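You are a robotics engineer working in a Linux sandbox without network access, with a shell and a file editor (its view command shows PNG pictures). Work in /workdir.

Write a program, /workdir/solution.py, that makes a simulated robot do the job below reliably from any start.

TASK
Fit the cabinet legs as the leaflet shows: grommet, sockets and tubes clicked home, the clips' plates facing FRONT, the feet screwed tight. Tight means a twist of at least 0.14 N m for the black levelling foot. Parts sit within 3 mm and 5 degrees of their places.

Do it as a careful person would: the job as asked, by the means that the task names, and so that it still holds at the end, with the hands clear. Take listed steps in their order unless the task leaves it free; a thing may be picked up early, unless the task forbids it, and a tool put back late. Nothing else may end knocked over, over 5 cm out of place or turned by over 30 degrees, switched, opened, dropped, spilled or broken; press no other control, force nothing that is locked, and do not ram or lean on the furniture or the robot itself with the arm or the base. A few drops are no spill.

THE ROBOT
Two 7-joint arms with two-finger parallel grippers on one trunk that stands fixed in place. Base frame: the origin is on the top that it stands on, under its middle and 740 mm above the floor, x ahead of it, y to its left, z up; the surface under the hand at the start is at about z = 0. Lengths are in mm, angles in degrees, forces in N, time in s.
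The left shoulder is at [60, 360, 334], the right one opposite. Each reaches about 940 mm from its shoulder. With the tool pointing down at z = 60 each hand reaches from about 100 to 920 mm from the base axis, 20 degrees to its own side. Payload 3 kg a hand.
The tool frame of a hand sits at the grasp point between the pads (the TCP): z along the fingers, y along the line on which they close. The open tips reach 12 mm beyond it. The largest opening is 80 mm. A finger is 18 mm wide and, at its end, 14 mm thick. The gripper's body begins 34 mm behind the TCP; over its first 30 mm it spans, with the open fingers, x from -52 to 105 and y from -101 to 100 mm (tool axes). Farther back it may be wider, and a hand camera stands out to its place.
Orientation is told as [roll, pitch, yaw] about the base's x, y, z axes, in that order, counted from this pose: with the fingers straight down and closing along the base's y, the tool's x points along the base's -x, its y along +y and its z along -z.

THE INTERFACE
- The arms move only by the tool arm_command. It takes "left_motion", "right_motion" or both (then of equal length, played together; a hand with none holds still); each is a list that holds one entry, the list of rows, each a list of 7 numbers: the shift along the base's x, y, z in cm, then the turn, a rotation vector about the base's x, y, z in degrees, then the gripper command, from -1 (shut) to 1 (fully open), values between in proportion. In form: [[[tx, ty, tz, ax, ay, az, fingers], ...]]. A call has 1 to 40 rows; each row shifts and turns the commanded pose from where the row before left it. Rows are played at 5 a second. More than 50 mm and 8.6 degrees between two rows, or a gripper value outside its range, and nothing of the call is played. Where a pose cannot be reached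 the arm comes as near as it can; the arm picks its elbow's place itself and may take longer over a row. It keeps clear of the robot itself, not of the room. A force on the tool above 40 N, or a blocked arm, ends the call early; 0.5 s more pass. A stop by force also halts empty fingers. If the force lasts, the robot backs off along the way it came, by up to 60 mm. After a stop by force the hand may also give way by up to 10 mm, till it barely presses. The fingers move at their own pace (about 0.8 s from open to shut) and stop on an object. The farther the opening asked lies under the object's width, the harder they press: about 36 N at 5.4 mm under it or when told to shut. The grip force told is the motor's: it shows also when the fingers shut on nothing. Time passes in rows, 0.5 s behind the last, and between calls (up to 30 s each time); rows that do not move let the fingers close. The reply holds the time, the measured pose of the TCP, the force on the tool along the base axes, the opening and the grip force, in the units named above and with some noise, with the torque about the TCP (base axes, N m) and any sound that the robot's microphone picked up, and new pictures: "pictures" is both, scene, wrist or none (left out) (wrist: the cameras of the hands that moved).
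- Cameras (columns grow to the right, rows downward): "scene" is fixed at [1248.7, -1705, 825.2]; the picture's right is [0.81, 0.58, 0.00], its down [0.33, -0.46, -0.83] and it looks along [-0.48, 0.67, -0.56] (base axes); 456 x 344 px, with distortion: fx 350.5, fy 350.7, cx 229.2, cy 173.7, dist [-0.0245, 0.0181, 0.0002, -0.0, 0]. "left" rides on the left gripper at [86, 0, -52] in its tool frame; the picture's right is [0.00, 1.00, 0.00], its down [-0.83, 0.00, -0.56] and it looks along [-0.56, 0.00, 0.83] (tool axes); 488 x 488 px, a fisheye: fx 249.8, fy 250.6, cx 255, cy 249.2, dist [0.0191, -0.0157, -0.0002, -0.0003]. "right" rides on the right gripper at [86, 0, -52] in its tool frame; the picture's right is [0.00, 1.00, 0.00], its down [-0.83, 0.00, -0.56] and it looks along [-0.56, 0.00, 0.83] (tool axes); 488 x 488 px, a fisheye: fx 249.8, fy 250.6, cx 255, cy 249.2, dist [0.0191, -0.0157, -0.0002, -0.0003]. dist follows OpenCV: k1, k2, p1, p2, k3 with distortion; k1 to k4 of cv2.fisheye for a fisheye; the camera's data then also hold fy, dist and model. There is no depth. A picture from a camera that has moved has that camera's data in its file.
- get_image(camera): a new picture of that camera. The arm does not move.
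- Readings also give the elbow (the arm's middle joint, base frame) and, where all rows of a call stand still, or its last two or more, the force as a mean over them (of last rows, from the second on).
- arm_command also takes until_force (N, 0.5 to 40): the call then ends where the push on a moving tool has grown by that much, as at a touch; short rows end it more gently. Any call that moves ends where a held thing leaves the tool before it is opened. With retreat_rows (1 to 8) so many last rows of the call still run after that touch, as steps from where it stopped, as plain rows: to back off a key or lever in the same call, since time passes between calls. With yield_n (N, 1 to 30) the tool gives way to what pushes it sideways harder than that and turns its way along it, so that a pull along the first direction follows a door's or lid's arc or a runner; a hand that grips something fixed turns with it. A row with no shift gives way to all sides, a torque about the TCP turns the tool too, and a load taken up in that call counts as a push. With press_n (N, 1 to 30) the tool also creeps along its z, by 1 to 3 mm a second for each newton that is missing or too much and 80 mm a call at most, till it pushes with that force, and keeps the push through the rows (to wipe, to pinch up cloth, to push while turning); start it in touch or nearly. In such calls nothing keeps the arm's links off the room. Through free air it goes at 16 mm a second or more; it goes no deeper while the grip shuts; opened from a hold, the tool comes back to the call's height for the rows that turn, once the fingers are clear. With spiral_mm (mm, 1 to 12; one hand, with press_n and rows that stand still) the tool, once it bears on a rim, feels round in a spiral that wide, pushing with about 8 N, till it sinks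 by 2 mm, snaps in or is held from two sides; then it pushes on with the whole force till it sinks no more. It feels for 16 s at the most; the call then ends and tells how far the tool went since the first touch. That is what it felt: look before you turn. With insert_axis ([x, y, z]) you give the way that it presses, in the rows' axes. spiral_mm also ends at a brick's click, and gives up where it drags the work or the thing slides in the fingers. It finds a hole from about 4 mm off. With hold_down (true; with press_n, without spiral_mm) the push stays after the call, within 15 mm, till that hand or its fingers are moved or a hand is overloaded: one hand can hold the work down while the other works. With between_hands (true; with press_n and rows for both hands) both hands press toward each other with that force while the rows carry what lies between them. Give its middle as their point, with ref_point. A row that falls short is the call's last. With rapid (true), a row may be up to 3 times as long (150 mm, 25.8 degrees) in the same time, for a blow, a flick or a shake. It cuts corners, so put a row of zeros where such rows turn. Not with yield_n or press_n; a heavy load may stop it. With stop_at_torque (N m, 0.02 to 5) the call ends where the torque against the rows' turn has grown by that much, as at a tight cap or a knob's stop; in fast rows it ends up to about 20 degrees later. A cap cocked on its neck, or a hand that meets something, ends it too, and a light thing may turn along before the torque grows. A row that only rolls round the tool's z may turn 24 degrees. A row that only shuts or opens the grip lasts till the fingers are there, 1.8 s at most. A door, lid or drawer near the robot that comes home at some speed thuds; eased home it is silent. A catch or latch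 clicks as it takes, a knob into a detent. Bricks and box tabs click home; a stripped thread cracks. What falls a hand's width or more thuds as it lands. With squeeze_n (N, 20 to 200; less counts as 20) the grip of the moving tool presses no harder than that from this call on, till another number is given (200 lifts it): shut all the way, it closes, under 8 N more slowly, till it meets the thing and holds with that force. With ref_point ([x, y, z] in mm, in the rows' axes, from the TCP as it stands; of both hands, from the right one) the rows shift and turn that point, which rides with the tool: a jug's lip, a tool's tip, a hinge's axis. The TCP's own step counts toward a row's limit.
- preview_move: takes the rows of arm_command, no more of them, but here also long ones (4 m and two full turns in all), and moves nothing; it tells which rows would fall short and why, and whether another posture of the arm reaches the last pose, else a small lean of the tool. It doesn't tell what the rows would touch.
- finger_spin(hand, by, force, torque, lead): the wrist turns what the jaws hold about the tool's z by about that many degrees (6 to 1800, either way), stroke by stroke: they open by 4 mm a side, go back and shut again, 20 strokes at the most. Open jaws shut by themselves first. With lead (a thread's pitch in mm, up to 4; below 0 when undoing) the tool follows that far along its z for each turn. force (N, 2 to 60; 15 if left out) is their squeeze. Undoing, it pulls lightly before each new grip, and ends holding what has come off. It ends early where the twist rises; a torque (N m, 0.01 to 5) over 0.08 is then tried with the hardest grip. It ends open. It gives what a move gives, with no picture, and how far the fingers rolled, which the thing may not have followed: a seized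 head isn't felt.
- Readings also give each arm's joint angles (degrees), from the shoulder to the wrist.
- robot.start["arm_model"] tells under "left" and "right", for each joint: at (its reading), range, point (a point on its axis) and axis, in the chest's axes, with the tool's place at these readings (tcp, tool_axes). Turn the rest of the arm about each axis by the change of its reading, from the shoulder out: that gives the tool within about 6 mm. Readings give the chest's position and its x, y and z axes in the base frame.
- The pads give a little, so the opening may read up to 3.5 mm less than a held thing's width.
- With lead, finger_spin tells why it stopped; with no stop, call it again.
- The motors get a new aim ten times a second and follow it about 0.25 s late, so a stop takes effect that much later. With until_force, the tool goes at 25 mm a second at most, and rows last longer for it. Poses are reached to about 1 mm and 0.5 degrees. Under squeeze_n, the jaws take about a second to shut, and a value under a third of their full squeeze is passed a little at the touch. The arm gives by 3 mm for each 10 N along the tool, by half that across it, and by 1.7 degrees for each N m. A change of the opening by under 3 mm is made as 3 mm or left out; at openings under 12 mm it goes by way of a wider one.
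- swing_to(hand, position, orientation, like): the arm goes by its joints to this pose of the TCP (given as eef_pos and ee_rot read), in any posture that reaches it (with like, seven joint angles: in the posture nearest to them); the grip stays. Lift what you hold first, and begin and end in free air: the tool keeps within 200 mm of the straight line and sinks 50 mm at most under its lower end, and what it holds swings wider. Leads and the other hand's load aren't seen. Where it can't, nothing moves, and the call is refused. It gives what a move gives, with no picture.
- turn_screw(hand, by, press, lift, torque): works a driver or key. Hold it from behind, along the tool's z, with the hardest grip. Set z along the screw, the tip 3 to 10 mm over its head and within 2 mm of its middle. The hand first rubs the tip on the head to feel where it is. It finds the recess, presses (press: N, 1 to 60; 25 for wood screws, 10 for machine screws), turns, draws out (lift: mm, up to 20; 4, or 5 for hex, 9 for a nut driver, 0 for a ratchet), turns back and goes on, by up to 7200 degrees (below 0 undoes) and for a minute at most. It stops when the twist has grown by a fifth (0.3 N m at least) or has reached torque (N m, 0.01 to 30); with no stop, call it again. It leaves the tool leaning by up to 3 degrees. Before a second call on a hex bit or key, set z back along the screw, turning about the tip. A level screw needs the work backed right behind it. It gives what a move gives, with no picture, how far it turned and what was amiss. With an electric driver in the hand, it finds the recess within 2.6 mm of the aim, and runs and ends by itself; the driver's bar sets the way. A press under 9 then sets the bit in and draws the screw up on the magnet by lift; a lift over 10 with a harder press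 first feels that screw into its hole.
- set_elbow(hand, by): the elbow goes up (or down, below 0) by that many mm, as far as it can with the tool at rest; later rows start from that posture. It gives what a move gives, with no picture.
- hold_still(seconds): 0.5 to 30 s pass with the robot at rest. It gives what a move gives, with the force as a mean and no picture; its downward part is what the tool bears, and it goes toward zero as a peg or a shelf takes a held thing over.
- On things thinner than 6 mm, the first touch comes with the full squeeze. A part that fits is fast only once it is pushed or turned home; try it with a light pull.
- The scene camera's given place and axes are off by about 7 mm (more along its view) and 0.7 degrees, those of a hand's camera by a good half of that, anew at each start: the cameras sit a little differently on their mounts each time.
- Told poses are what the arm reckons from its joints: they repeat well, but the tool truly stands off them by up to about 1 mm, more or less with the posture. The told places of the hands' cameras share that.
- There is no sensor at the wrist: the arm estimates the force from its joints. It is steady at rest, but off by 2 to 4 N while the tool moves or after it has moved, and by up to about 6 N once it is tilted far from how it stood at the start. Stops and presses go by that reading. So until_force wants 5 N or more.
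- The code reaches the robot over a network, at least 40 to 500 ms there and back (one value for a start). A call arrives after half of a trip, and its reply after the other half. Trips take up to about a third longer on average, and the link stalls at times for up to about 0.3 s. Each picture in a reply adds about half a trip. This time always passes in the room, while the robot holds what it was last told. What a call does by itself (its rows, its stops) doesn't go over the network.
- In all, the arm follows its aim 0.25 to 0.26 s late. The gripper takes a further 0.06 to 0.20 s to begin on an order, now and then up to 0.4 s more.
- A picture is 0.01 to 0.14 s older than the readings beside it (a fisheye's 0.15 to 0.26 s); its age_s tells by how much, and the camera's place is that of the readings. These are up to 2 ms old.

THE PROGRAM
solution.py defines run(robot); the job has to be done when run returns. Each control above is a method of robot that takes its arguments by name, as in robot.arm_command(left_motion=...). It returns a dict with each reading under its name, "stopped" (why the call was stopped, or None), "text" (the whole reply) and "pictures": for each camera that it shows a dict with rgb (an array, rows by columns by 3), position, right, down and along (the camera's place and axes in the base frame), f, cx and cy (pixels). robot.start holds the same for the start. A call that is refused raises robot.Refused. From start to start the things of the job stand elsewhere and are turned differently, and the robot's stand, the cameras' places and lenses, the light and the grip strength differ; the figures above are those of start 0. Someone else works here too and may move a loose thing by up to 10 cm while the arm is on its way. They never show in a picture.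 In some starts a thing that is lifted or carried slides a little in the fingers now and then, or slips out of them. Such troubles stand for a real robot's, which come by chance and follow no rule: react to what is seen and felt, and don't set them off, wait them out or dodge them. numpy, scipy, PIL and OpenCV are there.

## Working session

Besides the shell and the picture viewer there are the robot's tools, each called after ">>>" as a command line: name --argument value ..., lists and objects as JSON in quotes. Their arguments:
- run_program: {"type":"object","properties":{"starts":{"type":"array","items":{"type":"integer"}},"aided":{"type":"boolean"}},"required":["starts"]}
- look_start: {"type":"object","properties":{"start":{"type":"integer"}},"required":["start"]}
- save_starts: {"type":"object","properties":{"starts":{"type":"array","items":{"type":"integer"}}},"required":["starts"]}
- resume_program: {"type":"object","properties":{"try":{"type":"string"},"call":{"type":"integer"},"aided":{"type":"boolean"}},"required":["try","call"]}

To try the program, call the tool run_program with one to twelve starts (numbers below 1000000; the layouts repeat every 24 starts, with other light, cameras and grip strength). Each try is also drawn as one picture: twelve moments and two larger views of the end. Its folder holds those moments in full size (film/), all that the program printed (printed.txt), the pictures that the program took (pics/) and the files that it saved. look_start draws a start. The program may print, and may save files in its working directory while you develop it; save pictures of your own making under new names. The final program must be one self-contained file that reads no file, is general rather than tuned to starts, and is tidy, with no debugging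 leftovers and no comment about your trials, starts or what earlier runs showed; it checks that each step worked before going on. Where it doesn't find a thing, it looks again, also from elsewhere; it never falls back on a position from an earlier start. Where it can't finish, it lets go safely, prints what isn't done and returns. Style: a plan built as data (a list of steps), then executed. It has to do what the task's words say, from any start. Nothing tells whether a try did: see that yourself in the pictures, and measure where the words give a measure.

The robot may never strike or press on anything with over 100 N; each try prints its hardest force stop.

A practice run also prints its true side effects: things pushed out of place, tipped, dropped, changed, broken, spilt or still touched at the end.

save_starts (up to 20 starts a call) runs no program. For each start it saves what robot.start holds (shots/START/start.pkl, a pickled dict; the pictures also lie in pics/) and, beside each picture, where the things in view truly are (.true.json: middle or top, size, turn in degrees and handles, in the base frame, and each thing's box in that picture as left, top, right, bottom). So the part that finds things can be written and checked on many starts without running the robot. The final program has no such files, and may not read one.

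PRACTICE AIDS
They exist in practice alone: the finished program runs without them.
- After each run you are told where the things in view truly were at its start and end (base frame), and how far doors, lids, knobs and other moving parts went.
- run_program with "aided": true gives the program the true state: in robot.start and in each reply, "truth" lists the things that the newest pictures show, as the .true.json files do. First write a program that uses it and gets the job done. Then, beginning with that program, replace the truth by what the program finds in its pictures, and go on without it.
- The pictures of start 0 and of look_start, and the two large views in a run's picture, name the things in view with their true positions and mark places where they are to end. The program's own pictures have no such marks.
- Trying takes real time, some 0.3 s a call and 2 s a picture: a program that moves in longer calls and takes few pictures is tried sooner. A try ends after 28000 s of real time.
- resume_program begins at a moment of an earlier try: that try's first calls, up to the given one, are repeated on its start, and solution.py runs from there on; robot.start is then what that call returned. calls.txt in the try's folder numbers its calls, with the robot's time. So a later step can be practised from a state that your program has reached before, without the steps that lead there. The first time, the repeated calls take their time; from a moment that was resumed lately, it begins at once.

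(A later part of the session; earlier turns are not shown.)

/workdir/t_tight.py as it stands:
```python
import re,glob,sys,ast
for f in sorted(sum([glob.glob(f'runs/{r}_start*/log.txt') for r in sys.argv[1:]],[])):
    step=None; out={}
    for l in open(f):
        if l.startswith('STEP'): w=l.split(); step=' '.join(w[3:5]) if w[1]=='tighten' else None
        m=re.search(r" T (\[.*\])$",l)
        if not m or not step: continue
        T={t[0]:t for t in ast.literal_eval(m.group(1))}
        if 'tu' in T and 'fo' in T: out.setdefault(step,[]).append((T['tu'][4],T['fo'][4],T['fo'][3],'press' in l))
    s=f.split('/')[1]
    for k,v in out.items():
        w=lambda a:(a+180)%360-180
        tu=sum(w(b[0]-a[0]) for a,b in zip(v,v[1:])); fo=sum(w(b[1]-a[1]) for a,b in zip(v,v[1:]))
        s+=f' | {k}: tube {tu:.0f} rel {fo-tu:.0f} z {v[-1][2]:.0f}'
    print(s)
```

>>> run_program --starts '[4817,4843,4868,4893,4918,4921,4946,4973,4999,5026]'

```text
start 4817: the program ran to its end; ended at 1417 s after 647 calls; force stops 0; side effects: none; picture: runs/032_start4817/film.png
truly, at the start (base frame, mm): white plinth clip middle [566.0, -395.0, 17.0], turned 90.0 degrees; white plinth clip middle [566.0, -490.0, 17.0], turned 90.0 degrees; grey leg socket middle [380.0, -395.0, 29.0], turned 90.0 degrees; black leg tube middle [382.0, 197.0, 27.0], turned -120.0 degrees; black levelling foot middle [524.0, 226.0, 30.0], turned 161.0 degrees; grey leg socket middle [380.0, -490.0, 29.0], turned 90.0 degrees; black leg tube middle [375.0, 300.0, 53.0], turned 90.0 degrees; black levelling foot middle [563.0, 317.0, 30.0], turned 14.0 degrees; grey leg socket middle [475.0, -395.0, 29.0], turned 90.0 degrees; black leg tube middle [450.0, 215.0,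 53.0], turned 90.0 degrees; black levelling foot middle [670.0, 226.0, 30.0], turned -18.0 degrees; grey leg socket middle [475.0, -490.0, 29.0], turned 90.0 degrees; black leg tube middle [450.0, 300.0, 53.0], turned 90.0 degrees; black levelling foot middle [669.0, 329.0, 30.0], turned -116.0 degrees; white waste grommet middle [640.0, -425.0, 22.0], turned 168.0 degrees; cabinet bottom panel middle [480.0, -90.0, 18.0], turned 90.0 degrees
truly, at the end (base frame, mm): white plinth clip middle [568.0, 89.0, 63.0], turned 88.0 degrees; white plinth clip middle [567.0, -271.0, 63.0], turned 90.0 degrees; grey leg socket middle [398.0, -270.0, 36.0], turned 50.0 degrees; black leg tube middle [399.0, 90.0, 75.0], turned -43.0 degrees; black levelling foot middle [398.0, -270.0, 120.0], turned 98.0 degrees; grey leg socket middle [562.0, -271.0, 36.0], turned 121.0 degrees; black leg tube middle [562.0, -271.0, 75.0], turned 93.0 degrees; black levelling foot middle [562.0, -271.0, 120.0], turned 70.0 degrees; grey leg socket middle [563.0, 89.0, 36.0], turned 86.0 degrees; black leg tube middle [398.0, -270.0, 75.0], turned 37.0 degrees; black levelling foot middle [399.0, 90.0, 120.0], turned -69.0 degrees; grey leg socket middle [399.0, 90.0, 36.0], turned 89.0 degrees; black leg tube middle [563.0, 89.0, 75.0], turned 81.0 degrees; black levelling foot middle [563.0, 89.0, 120.0], turned -116.0 degrees; white waste grommet middle [420.0, -90.0, 28.0], turned -164.0 degrees; green work shorts middle [539.0, -845.0, 33.0], its own corners (two of the hem, then the upper outer ends) [[591.0, -853.0, 1.0], [586.0, -736.0, 1.0], [478.0, -722.0, 3.0], [451.0, -871.0, 3.0]], the middle of its top edge [523.0, -766.0, 1.0], 18% lying open
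All four legs are fitted.

start 4843: the program ran to its end; ended at 1267 s after 616 calls; force stops 0; side effects: none; picture: runs/032_start4843/film.png
truly, at the start (base frame, mm): white plinth clip middle [561.0, -307.0, 17.0], turned 179.0 degrees; white plinth clip middle [558.0, -404.0, 17.0], turned -137.0 degrees; grey leg socket middle [380.0, -295.0, 29.0], turned 90.0 degrees; black leg tube middle [375.0, 315.0, 53.0], turned 90.0 degrees; black levelling foot middle [531.0, 319.0, 30.0], turned 2.0 degrees; grey leg socket middle [380.0, -390.0, 29.0], turned 90.0 degrees; black leg tube middle [375.0, 400.0, 53.0], turned 90.0 degrees; black levelling foot middle [590.0, 417.0, 30.0], turned -51.0 degrees; grey leg socket middle [475.0, -295.0, 29.0], turned 90.0 degrees; black leg tube middle [447.0, 305.0, 27.0], turned -120.0 degrees; black levelling foot middle [691.0, 324.0, 30.0], turned 38.0 degrees; grey leg socket middle [475.0, -390.0, 29.0], turned 90.0 degrees; black leg tube middle [450.0, 400.0, 53.0], turned 90.0 degrees; black levelling foot middle [684.0, 418.0, 30.0], turned -148.0 degrees; white waste grommet middle [655.0, -340.0, 22.0], turned 90.0 degrees; cabinet bottom panel middle [480.0, 10.0, 18.0], turned 90.0 degrees
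truly, at the end (base frame, mm): white plinth clip middle [568.0, 190.0, 63.0], turned 89.0 degrees; white plinth clip middle [568.0, -170.0, 63.0], turned 88.0 degrees; grey leg socket middle [562.0, -170.0, 36.0], turned 81.0 degrees; black leg tube middle [562.0, -170.0, 75.0], turned 93.0 degrees; black levelling foot middle [398.0, -170.0, 120.0], turned -47.0 degrees; grey leg socket middle [398.0, -170.0, 36.0], turned 38.0 degrees; black leg tube middle [562.0, 190.0, 75.0], turned 90.0 degrees; black levelling foot middle [562.0, -170.0, 120.0], turned -62.0 degrees; grey leg socket middle [561.0, 190.0, 36.0], turned 79.0 degrees; black leg tube middle [397.0, 190.0, 75.0], turned 40.0 degrees; black levelling foot middle [397.0, 190.0, 120.0], turned -11.0 degrees; grey leg socket middle [397.0, 190.0, 36.0], turned 107.0 degrees; black leg tube middle [398.0, -170.0, 75.0], turned 31.0 degrees; black levelling foot middle [562.0, 189.0, 120.0], turned -146.0 degrees; white waste grommet middle [420.0, 10.0, 28.0], turned 135.0 degrees; green work shorts middle [539.0, -745.0, 33.0], its own corners (two of the hem, then the upper outer ends) [[591.0, -753.0, 1.0], [586.0, -636.0, 1.0], [478.0, -622.0, 3.0], [451.0, -771.0, 3.0]], the middle of its top edge [523.0, -666.0, 1.0], 18% lying open
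All four legs are fitted.

start 4868: the program ran to its end; ended at 1460 s after 658 calls; force stops 0; side effects: none; picture: runs/032_start4868/film.png
truly, at the start (base frame, mm): white plinth clip middle [566.0, -195.0, 17.0], turned 90.0 degrees; white plinth clip middle [572.0, -280.0, 17.0], turned -19.0 degrees; grey leg socket middle [380.0, -195.0, 29.0], turned 90.0 degrees; black leg tube middle [393.0, 416.0, 27.0], turned -130.0 degrees; black levelling foot middle [531.0, 463.0, 30.0], turned 143.0 degrees; grey leg socket middle [380.0, -290.0, 29.0], turned 90.0 degrees; black leg tube middle [375.0, 500.0, 53.0], turned 90.0 degrees; black levelling foot middle [468.0, 579.0, 20.0], turned 161.0 degrees; grey leg socket middle [475.0, -195.0, 29.0], turned 90.0 degrees; black leg tube middle [450.0, 415.0, 53.0], turned 90.0 degrees; black levelling foot middle [668.0, 418.0, 30.0], turned -110.0 degrees; grey leg socket middle [475.0, -290.0, 29.0], turned 90.0 degrees; black leg tube middle [450.0, 500.0, 53.0], turned 90.0 degrees; black levelling foot middle [670.0, 504.0, 30.0], turned -62.0 degrees; white waste grommet middle [672.0, -245.0, 22.0], turned -89.0 degrees; cabinet bottom panel middle [480.0, 110.0, 18.0], turned 90.0 degrees
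truly, at the end (base frame, mm): white plinth clip middle [569.0, 289.0, 63.0], turned 90.0 degrees; white plinth clip middle [567.0, -71.0, 63.0], turned 88.0 degrees; grey leg socket middle [398.0, 289.0, 36.0], turned 51.0 degrees; black leg tube middle [398.0, 289.0, 75.0], turned -50.0 degrees; black levelling foot middle [398.0, 289.0, 120.0], turned 92.0 degrees; grey leg socket middle [398.0, -71.0, 36.0], turned 61.0 degrees; black leg tube middle [562.0, 289.0, 75.0], turned 85.0 degrees; black levelling foot middle [563.0, 289.0, 120.0], turned 90.0 degrees; grey leg socket middle [562.0, 289.0, 36.0], turned 116.0 degrees; black leg tube middle [398.0, -71.0, 75.0], turned 34.0 degrees; black levelling foot middle [398.0, -71.0, 120.0], turned -163.0 degrees; grey leg socket middle [562.0, -71.0, 36.0], turned 106.0 degrees; black leg tube middle [562.0, -71.0, 75.0], turned 85.0 degrees; black levelling foot middle [562.0, -71.0, 120.0], turned -61.0 degrees; white waste grommet middle [420.0, 109.0, 28.0], turned -47.0 degrees; green work shorts middle [539.0, -645.0, 33.0], its own corners (two of the hem, then the upper outer ends) [[591.0, -653.0, 1.0], [586.0, -536.0, 1.0], [478.0, -522.0, 3.0], [451.0, -671.0, 3.0]], the middle of its top edge [523.0, -566.0, 1.0], 18% lying open
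All four legs are fitted.

start 4893: the program ran to its end; ended at 1449 s after 729 calls; force stops 0; side effects: none; picture: runs/032_start4893/film.png
truly, at the start (base frame, mm): white plinth clip middle [566.0, -245.0, 17.0], turned 90.0 degrees; white plinth clip middle [566.0, -340.0, 17.0], turned 90.0 degrees; grey leg socket middle [380.0, -245.0, 29.0], turned 90.0 degrees; black leg tube middle [393.0, 343.0, 27.0], turned -93.0 degrees; black levelling foot middle [550.0, 441.0, 30.0], turned -73.0 degrees; grey leg socket middle [380.0, -340.0, 29.0], turned 90.0 degrees; black leg tube middle [394.0, 435.0, 27.0], turned -83.0 degrees; black levelling foot middle [538.0, 525.0, 21.0], turned -114.0 degrees; grey leg socket middle [475.0, -245.0, 29.0], turned 90.0 degrees; black leg tube middle [459.0, 352.0, 27.0], turned 168.0 degrees; black levelling foot middle [698.0, 361.0, 30.0], turned -113.0 degrees; grey leg socket middle [475.0, -340.0, 29.0], turned 90.0 degrees; black leg tube middle [450.0, 450.0, 53.0], turned 90.0 degrees; black levelling foot middle [662.0, 474.0, 30.0], turned -98.0 degrees; white waste grommet middle [667.0, -279.0, 22.0], turned 61.0 degrees; cabinet bottom panel middle [480.0, 60.0, 18.0], turned 90.0 degrees
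truly, at the end (base frame, mm): white plinth clip middle [568.0, 240.0, 63.0], turned 89.0 degrees; white plinth clip middle [568.0, -120.0, 63.0], turned 89.0 degrees; grey leg socket middle [562.0, 240.0, 36.0], turned 91.0 degrees; black leg tube middle [398.0, 240.0, 75.0], turned -58.0 degrees; black levelling foot middle [398.0, 240.0, 120.0], turned -127.0 degrees; grey leg socket middle [398.0, -120.0, 36.0], turned 70.0 degrees; black leg tube middle [562.0, -120.0, 75.0], turned -14.0 degrees; black levelling foot middle [562.0, 241.0, 120.0], turned -120.0 degrees; grey leg socket middle [398.0, 240.0, 36.0], turned 55.0 degrees; black leg tube middle [562.0, 240.0, 75.0], turned -64.0 degrees; black levelling foot middle [398.0, -120.0, 120.0], turned -163.0 degrees; grey leg socket middle [562.0, -120.0, 36.0], turned 110.0 degrees; black leg tube middle [398.0, -120.0, 75.0], turned 42.0 degrees; black levelling foot middle [562.0, -120.0, 120.0], turned -97.0 degrees; white waste grommet middle [420.0, 60.0, 28.0], turned 104.0 degrees; green work shorts middle [540.0, -694.0, 33.0], its own corners (two of the hem, then the upper outer ends) [[592.0, -703.0, 1.0], [587.0, -585.0, 1.0], [478.0, -571.0, 3.0], [452.0, -721.0, 3.0]], the middle of its top edge [523.0, -616.0, 1.0], 18% lying open
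All four legs are fitted.

start 4918: the program ran to its end; ended at 1280 s after 625 calls; force stops 0; side effects: none; picture: runs/032_start4918/film.png
truly, at the start (base frame, mm): white plinth clip middle [586.0, -201.0, 17.0], turned 14.0 degrees; white plinth clip middle [566.0, -290.0, 17.0], turned 90.0 degrees; grey leg socket middle [380.0, -195.0, 29.0], turned 90.0 degrees; black leg tube middle [375.0, 415.0, 53.0], turned 90.0 degrees; black levelling foot middle [566.0, 414.0, 30.0], turned 162.0 degrees; grey leg socket middle [380.0, -290.0, 29.0], turned 90.0 degrees; black leg tube middle [375.0, 500.0, 53.0], turned 90.0 degrees; black levelling foot middle [486.0, 573.0, 21.0], turned 176.0 degrees; grey leg socket middle [475.0, -195.0, 29.0], turned 90.0 degrees; black leg tube middle [450.0, 415.0, 53.0], turned 90.0 degrees; black levelling foot middle [645.0, 413.0, 30.0], turned 90.0 degrees; grey leg socket middle [475.0, -290.0, 29.0], turned 90.0 degrees; black leg tube middle [450.0, 500.0, 53.0], turned 90.0 degrees; black levelling foot middle [662.0, 532.0, 30.0], turned 124.0 degrees; white waste grommet middle [655.0, -240.0, 22.0], turned 90.0 degrees; cabinet bottom panel middle [480.0, 110.0, 18.0], turned 90.0 degrees
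truly, at the end (base frame, mm): white plinth clip middle [568.0, 290.0, 63.0], turned 89.0 degrees; white plinth clip middle [568.0, -71.0, 63.0], turned 90.0 degrees; grey leg socket middle [399.0, 290.0, 36.0], turned -127.0 degrees; black leg tube middle [399.0, 290.0, 75.0], turned 33.0 degrees; black levelling foot middle [399.0, 289.0, 120.0], turned 103.0 degrees; grey leg socket middle [398.0, -70.0, 36.0], turned 62.0 degrees; black leg tube middle [563.0, 290.0, 75.0], turned 83.0 degrees; black levelling foot middle [563.0, 290.0, 120.0], turned 168.0 degrees; grey leg socket middle [563.0, 290.0, 36.0], turned 126.0 degrees; black leg tube middle [398.0, -70.0, 75.0], turned 34.0 degrees; black levelling foot middle [398.0, -70.0, 120.0], turned 37.0 degrees; grey leg socket middle [562.0, -70.0, 36.0], turned 80.0 degrees; black leg tube middle [562.0, -70.0, 75.0], turned 76.0 degrees; black levelling foot middle [562.0, -71.0, 120.0], turned 113.0 degrees; white waste grommet middle [420.0, 110.0, 28.0], turned 131.0 degrees; green work shorts middle [540.0, -644.0, 33.0], its own corners (two of the hem, then the upper outer ends) [[592.0, -653.0, 1.0], [587.0, -535.0, 1.0], [478.0, -521.0, 3.0], [451.0, -671.0, 3.0]], the middle of its top edge [523.0, -566.0, 1.0], 18% lying open
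click in, socket, left front: a socket slipped out of the fingers
slip on, clip, right front: a clip slipped out of the fingers
All four legs are fitted.

start 4921: the program ran to its end; ended at 1344 s after 694 calls; force stops 0; side effects: none; picture: runs/032_start4921/film.png
truly, at the start (base frame, mm): white plinth clip middle [566.0, -345.0, 17.0], turned 90.0 degrees; white plinth clip middle [566.0, -440.0, 17.0], turned 90.0 degrees; black leg tube middle [392.0, 260.0, 27.0], turned -67.0 degrees; black levelling foot middle [547.0, 279.0, 30.0], turned 89.0 degrees; grey leg socket middle [380.0, -440.0, 29.0], turned 90.0 degrees; black leg tube middle [391.0, 364.0, 27.0], turned -178.0 degrees; black levelling foot middle [556.0, 431.0, 20.0], turned -44.0 degrees; grey leg socket middle [475.0, -345.0, 29.0], turned 90.0 degrees; black leg tube middle [450.0, 265.0, 53.0], turned 90.0 degrees; black levelling foot middle [687.0, 258.0, 30.0], turned 17.0 degrees; grey leg socket middle [475.0, -440.0, 29.0], turned 90.0 degrees; black leg tube middle [450.0, 350.0, 53.0], turned 90.0 degrees; black levelling foot middle [641.0, 429.0, 20.0], turned -173.0 degrees; white waste grommet middle [655.0, -390.0, 22.0], turned 90.0 degrees; joinery job board middle [515.0, -40.0, 10.0], turned 90.0 degrees; cabinet bottom panel middle [480.0, -40.0, 18.0], turned 90.0 degrees
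truly, at the end (base frame, mm): white plinth clip middle [568.0, 140.0, 63.0], turned 89.0 degrees; white plinth clip middle [568.0, -220.0, 63.0], turned 88.0 degrees; grey leg socket middle [562.0, -220.0, 36.0], turned 84.0 degrees; black leg tube middle [398.0, 140.0, 75.0], turned -41.0 degrees; black levelling foot middle [398.0, 140.0, 120.0], turned 40.0 degrees; grey leg socket middle [398.0, -220.0, 36.0], turned 70.0 degrees; black leg tube middle [562.0, 140.0, 75.0], turned 95.0 degrees; black levelling foot middle [562.0, 140.0, 120.0], turned -122.0 degrees; grey leg socket middle [562.0, 140.0, 36.0], turned 86.0 degrees; black leg tube middle [398.0, -220.0, 75.0], turned 28.0 degrees; black levelling foot middle [398.0, -220.0, 120.0], turned -45.0 degrees; grey leg socket middle [398.0, 140.0, 36.0], turned 100.0 degrees; black leg tube middle [562.0, -220.0, 75.0], turned 81.0 degrees; black levelling foot middle [562.0, -220.0, 120.0], turned 62.0 degrees; white waste grommet middle [420.0, -40.0, 28.0], turned 133.0 degrees; green work shorts middle [540.0, -794.0, 33.0], its own corners (two of the hem, then the upper outer ends) [[592.0, -803.0, 1.0], [587.0, -685.0, 1.0], [478.0, -671.0, 3.0], [452.0, -821.0, 3.0]], the middle of its top edge [523.0, -716.0, 1.0], 18% lying open
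All four legs are fitted.

start 4946: the program ran to its end; ended at 1172 s after 623 calls; force stops 0; side effects: none; picture: runs/032_start4946/film.png
truly, at the start (base frame, mm): white plinth clip middle [566.0, -295.0, 17.0], turned 90.0 degrees; white plinth clip middle [566.0, -390.0, 17.0], turned 90.0 degrees; grey leg socket middle [380.0, -295.0, 29.0], turned 90.0 degrees; black leg tube middle [375.0, 315.0, 53.0], turned 90.0 degrees; black levelling foot middle [528.0, 322.0, 30.0], turned -124.0 degrees; grey leg socket middle [380.0, -390.0, 29.0], turned 90.0 degrees; black leg tube middle [375.0, 400.0, 53.0], turned 90.0 degrees; black levelling foot middle [434.0, 481.0, 20.0], turned -176.0 degrees; grey leg socket middle [475.0, -295.0, 29.0], turned 90.0 degrees; black leg tube middle [450.0, 315.0, 53.0], turned 90.0 degrees; black levelling foot middle [690.0, 302.0, 30.0], turned 58.0 degrees; grey leg socket middle [475.0, -390.0, 29.0], turned 90.0 degrees; black leg tube middle [450.0, 400.0, 53.0], turned 90.0 degrees; black levelling foot middle [645.0, 403.0, 30.0], turned 90.0 degrees; white waste grommet middle [655.0, -340.0, 22.0], turned 90.0 degrees; cabinet bottom panel middle [480.0, 10.0, 18.0], turned 90.0 degrees
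truly, at the end (base frame, mm): white plinth clip middle [568.0, 190.0, 63.0], turned 89.0 degrees; white plinth clip middle [568.0, -171.0, 63.0], turned 89.0 degrees; grey leg socket middle [562.0, -170.0, 36.0], turned 81.0 degrees; black leg tube middle [562.0, 190.0, 75.0], turned 93.0 degrees; black levelling foot middle [562.0, 190.0, 120.0], turned 108.0 degrees; grey leg socket middle [398.0, -171.0, 36.0], turned 41.0 degrees; black leg tube middle [398.0, 189.0, 75.0], turned 30.0 degrees; black levelling foot middle [562.0, -170.0, 120.0], turned 65.0 degrees; grey leg socket middle [562.0, 190.0, 36.0], turned 81.0 degrees; black leg tube middle [398.0, -171.0, 75.0], turned 28.0 degrees; black levelling foot middle [398.0, -171.0, 120.0], turned -4.0 degrees; grey leg socket middle [398.0, 189.0, 36.0], turned 109.0 degrees; black leg tube middle [562.0, -170.0, 75.0], turned 95.0 degrees; black levelling foot middle [398.0, 189.0, 120.0], turned 33.0 degrees; white waste grommet middle [420.0, 9.0, 28.0], turned 135.0 degrees; green work shorts middle [539.0, -745.0, 33.0], its own corners (two of the hem, then the upper outer ends) [[591.0, -753.0, 1.0], [586.0, -636.0, 1.0], [478.0, -622.0, 3.0], [451.0, -771.0, 3.0]], the middle of its top edge [523.0, -666.0, 1.0], 18% lying open
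start thread, foot, left rear: a foot is not where it was
All four legs are fitted.

start 4973: the program ran to its end; ended at 1392 s after 718 calls; force stops 0; side effects: none; picture: runs/032_start4973/film.png
truly, at the start (base frame, mm): white plinth clip middle [566.0, -345.0, 17.0], turned 90.0 degrees; white plinth clip middle [566.0, -440.0, 17.0], turned 90.0 degrees; grey leg socket middle [380.0, -345.0, 29.0], turned 90.0 degrees; black leg tube middle [375.0, 265.0, 53.0], turned 90.0 degrees; black levelling foot middle [550.0, 263.0, 30.0], turned 90.0 degrees; grey leg socket middle [380.0, -440.0, 29.0], turned 90.0 degrees; black leg tube middle [375.0, 350.0, 53.0], turned 90.0 degrees; black levelling foot middle [437.0, 428.0, 21.0], turned 176.0 degrees; grey leg socket middle [475.0, -345.0, 29.0], turned 90.0 degrees; black leg tube middle [461.0, 269.0, 27.0], turned 138.0 degrees; black levelling foot middle [695.0, 225.0, 30.0], turned -138.0 degrees; grey leg socket middle [475.0, -440.0, 29.0], turned 90.0 degrees; black leg tube middle [450.0, 350.0, 53.0], turned 90.0 degrees; black levelling foot middle [700.0, 323.0, 30.0], turned -166.0 degrees; white waste grommet middle [655.0, -390.0, 22.0], turned 90.0 degrees; cabinet bottom panel middle [480.0, -40.0, 18.0], turned 90.0 degrees
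truly, at the end (base frame, mm): white plinth clip middle [568.0, 139.0, 63.0], turned 88.0 degrees; white plinth clip middle [568.0, -220.0, 63.0], turned 90.0 degrees; grey leg socket middle [562.0, -220.0, 36.0], turned 90.0 degrees; black leg tube middle [399.0, -220.0, 75.0], turned -3.0 degrees; black levelling foot middle [398.0, 140.0, 120.0], turned 27.0 degrees; grey leg socket middle [399.0, -220.0, 36.0], turned 0.0 degrees; black leg tube middle [562.0, 140.0, 75.0], turned 79.0 degrees; black levelling foot middle [562.0, 140.0, 120.0], turned 81.0 degrees; grey leg socket middle [562.0, 140.0, 36.0], turned 81.0 degrees; black leg tube middle [398.0, 140.0, 75.0], turned 16.0 degrees; black levelling foot middle [399.0, -220.0, 120.0], turned 122.0 degrees; grey leg socket middle [398.0, 140.0, 36.0], turned 114.0 degrees; black leg tube middle [562.0, -220.0, 75.0], turned 85.0 degrees; black levelling foot middle [562.0, -220.0, 120.0], turned -168.0 degrees; white waste grommet middle [420.0, -40.0, 28.0], turned 134.0 degrees; green work shorts middle [540.0, -794.0, 33.0], its own corners (two of the hem, then the upper outer ends) [[592.0, -803.0, 1.0], [587.0, -685.0, 1.0], [478.0, -671.0, 3.0], [452.0, -821.0, 3.0]], the middle of its top edge [523.0, -716.0, 1.0], 18% lying open
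click in, socket, left front: a socket slipped out of the fingers
click in, socket, right front: a socket slipped out of the fingers
All four legs are fitted.

start 4999: the program ran to its end; ended at 1450 s after 661 calls; force stops 0; side effects: none; picture: runs/032_start4999/film.png
truly, at the start (base frame, mm): white plinth clip middle [566.0, -295.0, 17.0], turned 90.0 degrees; white plinth clip middle [566.0, -390.0, 17.0], turned 90.0 degrees; grey leg socket middle [380.0, -295.0, 29.0], turned 90.0 degrees; black leg tube middle [382.0, 302.0, 27.0], turned 142.0 degrees; black levelling foot middle [550.0, 313.0, 30.0], turned 90.0 degrees; grey leg socket middle [380.0, -390.0, 29.0], turned 90.0 degrees; black leg tube middle [387.0, 382.0, 27.0], turned -87.0 degrees; black levelling foot middle [554.0, 420.0, 30.0], turned 171.0 degrees; grey leg socket middle [475.0, -295.0, 29.0], turned 90.0 degrees; black leg tube middle [450.0, 315.0, 53.0], turned 90.0 degrees; black levelling foot middle [698.0, 316.0, 30.0], turned -68.0 degrees; grey leg socket middle [475.0, -390.0, 29.0], turned 90.0 degrees; black leg tube middle [450.0, 400.0, 53.0], turned 90.0 degrees; black levelling foot middle [643.0, 427.0, 30.0], turned 174.0 degrees; white waste grommet middle [643.0, -337.0, 22.0], turned 111.0 degrees; cabinet bottom panel middle [480.0, 10.0, 18.0], turned 90.0 degrees
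truly, at the end (base frame, mm): white plinth clip middle [567.0, 189.0, 63.0], turned 89.0 degrees; white plinth clip middle [569.0, -171.0, 63.0], turned 88.0 degrees; grey leg socket middle [562.0, -171.0, 36.0], turned 78.0 degrees; black leg tube middle [398.0, 189.0, 75.0], turned 64.0 degrees; black levelling foot middle [398.0, -171.0, 120.0], turned 27.0 degrees; grey leg socket middle [398.0, -171.0, 36.0], turned 39.0 degrees; black leg tube middle [562.0, 190.0, 75.0], turned 101.0 degrees; black levelling foot middle [563.0, -170.0, 120.0], turned 173.0 degrees; grey leg socket middle [562.0, 189.0, 36.0], turned 81.0 degrees; black leg tube middle [398.0, -171.0, 75.0], turned 28.0 degrees; black levelling foot middle [398.0, 189.0, 120.0], turned -117.0 degrees; grey leg socket middle [398.0, 189.0, 36.0], turned 94.0 degrees; black leg tube middle [563.0, -171.0, 75.0], turned 94.0 degrees; black levelling foot middle [562.0, 190.0, 120.0], turned 175.0 degrees; white waste grommet middle [420.0, 9.0, 28.0], turned 155.0 degrees; green work shorts middle [540.0, -744.0, 33.0], its own corners (two of the hem, then the upper outer ends) [[592.0, -753.0, 1.0], [587.0, -635.0, 1.0], [478.0, -621.0, 3.0], [452.0, -771.0, 3.0]], the middle of its top edge [523.0, -666.0, 1.0], 18% lying open
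All four legs are fitted.

start 5026: the program ran to its end; ended at 1321 s after 636 calls; force stops 0; side effects: none; picture: runs/032_start5026/film.png
truly, at the start (base frame, mm): white plinth clip middle [566.0, -345.0, 17.0], turned 90.0 degrees; white plinth clip middle [563.0, -447.0, 17.0], turned 160.0 degrees; grey leg socket middle [380.0, -345.0, 29.0], turned 90.0 degrees; black leg tube middle [375.0, 265.0, 53.0], turned 90.0 degrees; black levelling foot middle [524.0, 271.0, 30.0], turned 172.0 degrees; grey leg socket middle [380.0, -440.0, 29.0], turned 90.0 degrees; black leg tube middle [370.0, 358.0, 27.0], turned 134.0 degrees; black levelling foot middle [572.0, 380.0, 30.0], turned 74.0 degrees; grey leg socket middle [475.0, -345.0, 29.0], turned 90.0 degrees; black leg tube middle [450.0, 265.0, 53.0], turned 90.0 degrees; black levelling foot middle [702.0, 235.0, 30.0], turned -178.0 degrees; grey leg socket middle [475.0, -440.0, 29.0], turned 90.0 degrees; black leg tube middle [450.0, 350.0, 53.0], turned 90.0 degrees; black levelling foot middle [689.0, 428.0, 22.0], turned -27.0 degrees; white waste grommet middle [665.0, -374.0, 22.0], turned 111.0 degrees; cabinet bottom panel middle [480.0, -40.0, 18.0], turned 90.0 degrees
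truly, at the end (base frame, mm): white plinth clip middle [567.0, 140.0, 63.0], turned 88.0 degrees; white plinth clip middle [569.0, -219.0, 63.0], turned 90.0 degrees; grey leg socket middle [563.0, -220.0, 36.0], turned 121.0 degrees; black leg tube middle [399.0, -220.0, 75.0], turned 40.0 degrees; black levelling foot middle [398.0, 140.0, 120.0], turned 61.0 degrees; grey leg socket middle [399.0, -220.0, 36.0], turned 71.0 degrees; black leg tube middle [398.0, 140.0, 75.0], turned -15.0 degrees; black levelling foot middle [563.0, -219.0, 121.0], turned 100.0 degrees; grey leg socket middle [562.0, 140.0, 36.0], turned 81.0 degrees; black leg tube middle [563.0, -220.0, 75.0], turned 126.0 degrees; black levelling foot middle [399.0, -220.0, 120.0], turned 123.0 degrees; grey leg socket middle [398.0, 140.0, 36.0], turned 55.0 degrees; black leg tube middle [562.0, 140.0, 75.0], turned 90.0 degrees; black levelling foot middle [562.0, 140.0, 120.0], turned -145.0 degrees; white waste grommet middle [420.0, -40.0, 28.0], turned 155.0 degrees; green work shorts middle [540.0, -794.0, 33.0], its own corners (two of the hem, then the upper outer ends) [[592.0, -803.0, 1.0], [587.0, -685.0, 1.0], [478.0, -671.0, 3.0], [452.0, -821.0, 3.0]], the middle of its top edge [523.0, -716.0, 1.0], 18% lying open
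All four legs are fitted.
```

```bash
cd /workdir; cmp solution.py runs/032_start5026/solution.py && echo same-as-tested; grep -n '^import\|^from' solution.py; grep -c 'pickle\|harness\|truth\|/workdir' solution.py; python3 t_tight.py 028 2>&1 | cut -c1-260 | head -12; tail -42 solution.py
```

```text
same-as-tested
6:import contextlib
7:import itertools
8:from dataclasses import dataclass
10:import cv2
11:import numpy as np
12:from scipy.optimize import least_squares
13:from scipy.spatial.transform import Rotation
0
028_start2555 | right rear: tube -54 rel -71 z 120 | left rear: tube -56 rel -70 z 120 | right front: tube -3 rel -72 z 120 | left front: tube -4 rel -70 z 121
    (Job.click_in, GROMMET, "middle"),
    *[(Job.click_in, SOCKET, place) for place in ("left front", "left rear", "right front", "right rear")],
    *[(Job.click_in, TUBE, place) for place in ("right rear", "right front", "left front", "left rear")],
    *[(action, CLIP, place) for place in FRONT for action in (Job.slip_on, Job.face_front)],
    *[(action, FOOT, place) for place in ("right rear", "left rear", "right front", "left front")
      for action in (Job.start_thread, Job.run_down, Job.tighten)],
    (Job.check_plates,),
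    (Job.clear_hands,),
]


def describe(step):
    action, *arguments = step
    return ", ".join([action.__name__.replace("_", " "), *(getattr(item, "name", item) for item in arguments)])


def carry_out(job, step):
    """Tries a step, putting things right between the attempts; says whether it worked."""
    action, *arguments = step
    setback = None
    for _ in range(ATTEMPTS):
        try:
            if setback:
                job.recover(setback, *arguments)
            action(job, *arguments)
            return True
        except Setback as trouble:
            print(f"{describe(step)}: {trouble}")
            setback = trouble
        if isinstance(setback, Gone):
            break
    return False


def run(robot):
    job = Job(robot)
    for index, step in enumerate(PLAN):
        if not carry_out(job, step):
            job.give_up()
            print("Not done:", "; ".join(map(describe, PLAN[index:])))
            return
    print("All four legs are fitted.")
```

View /workdir/runs/032_start4973/film.png

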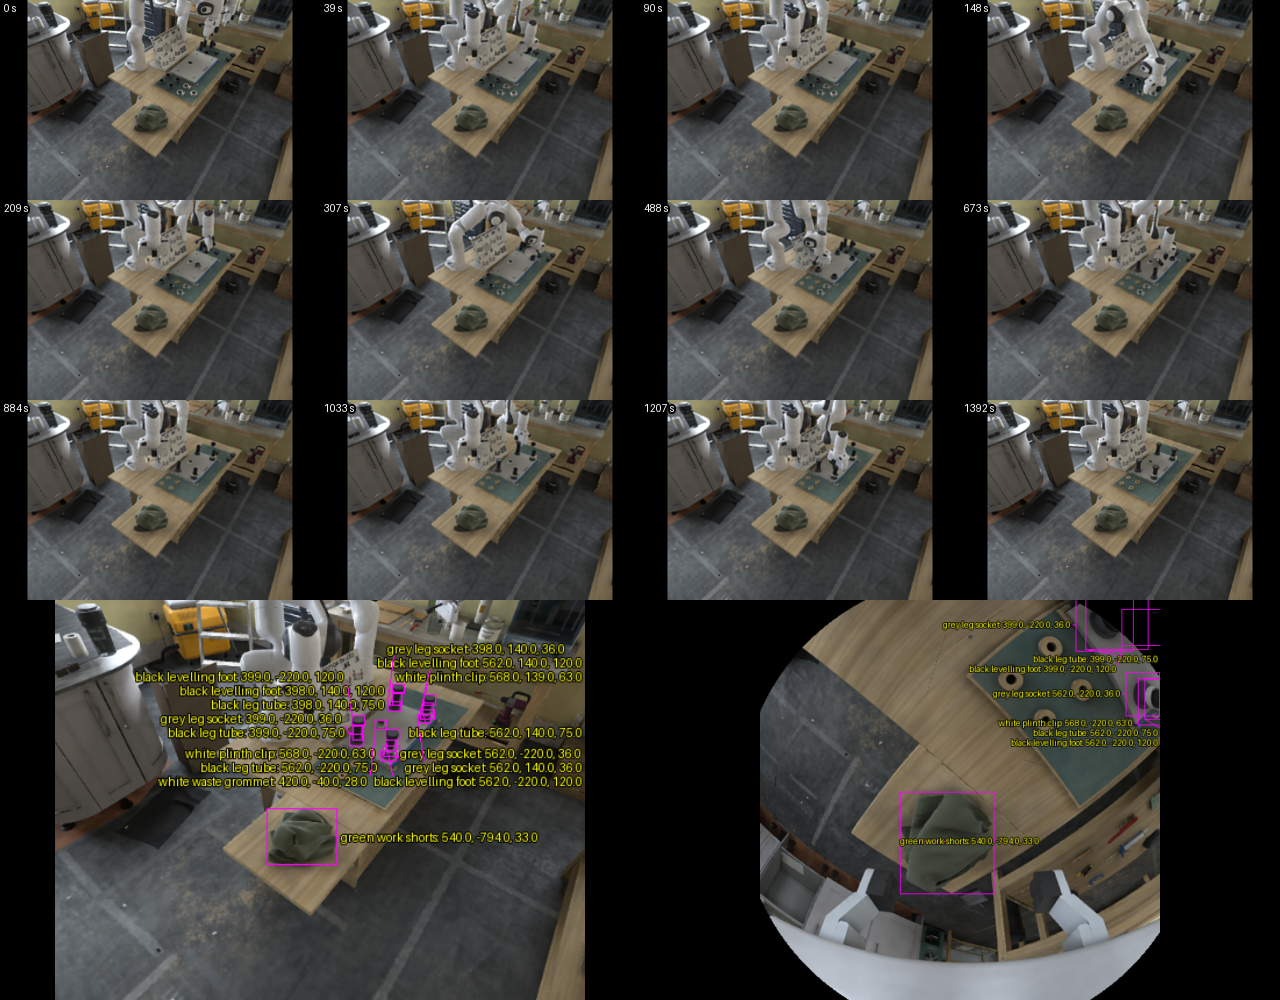

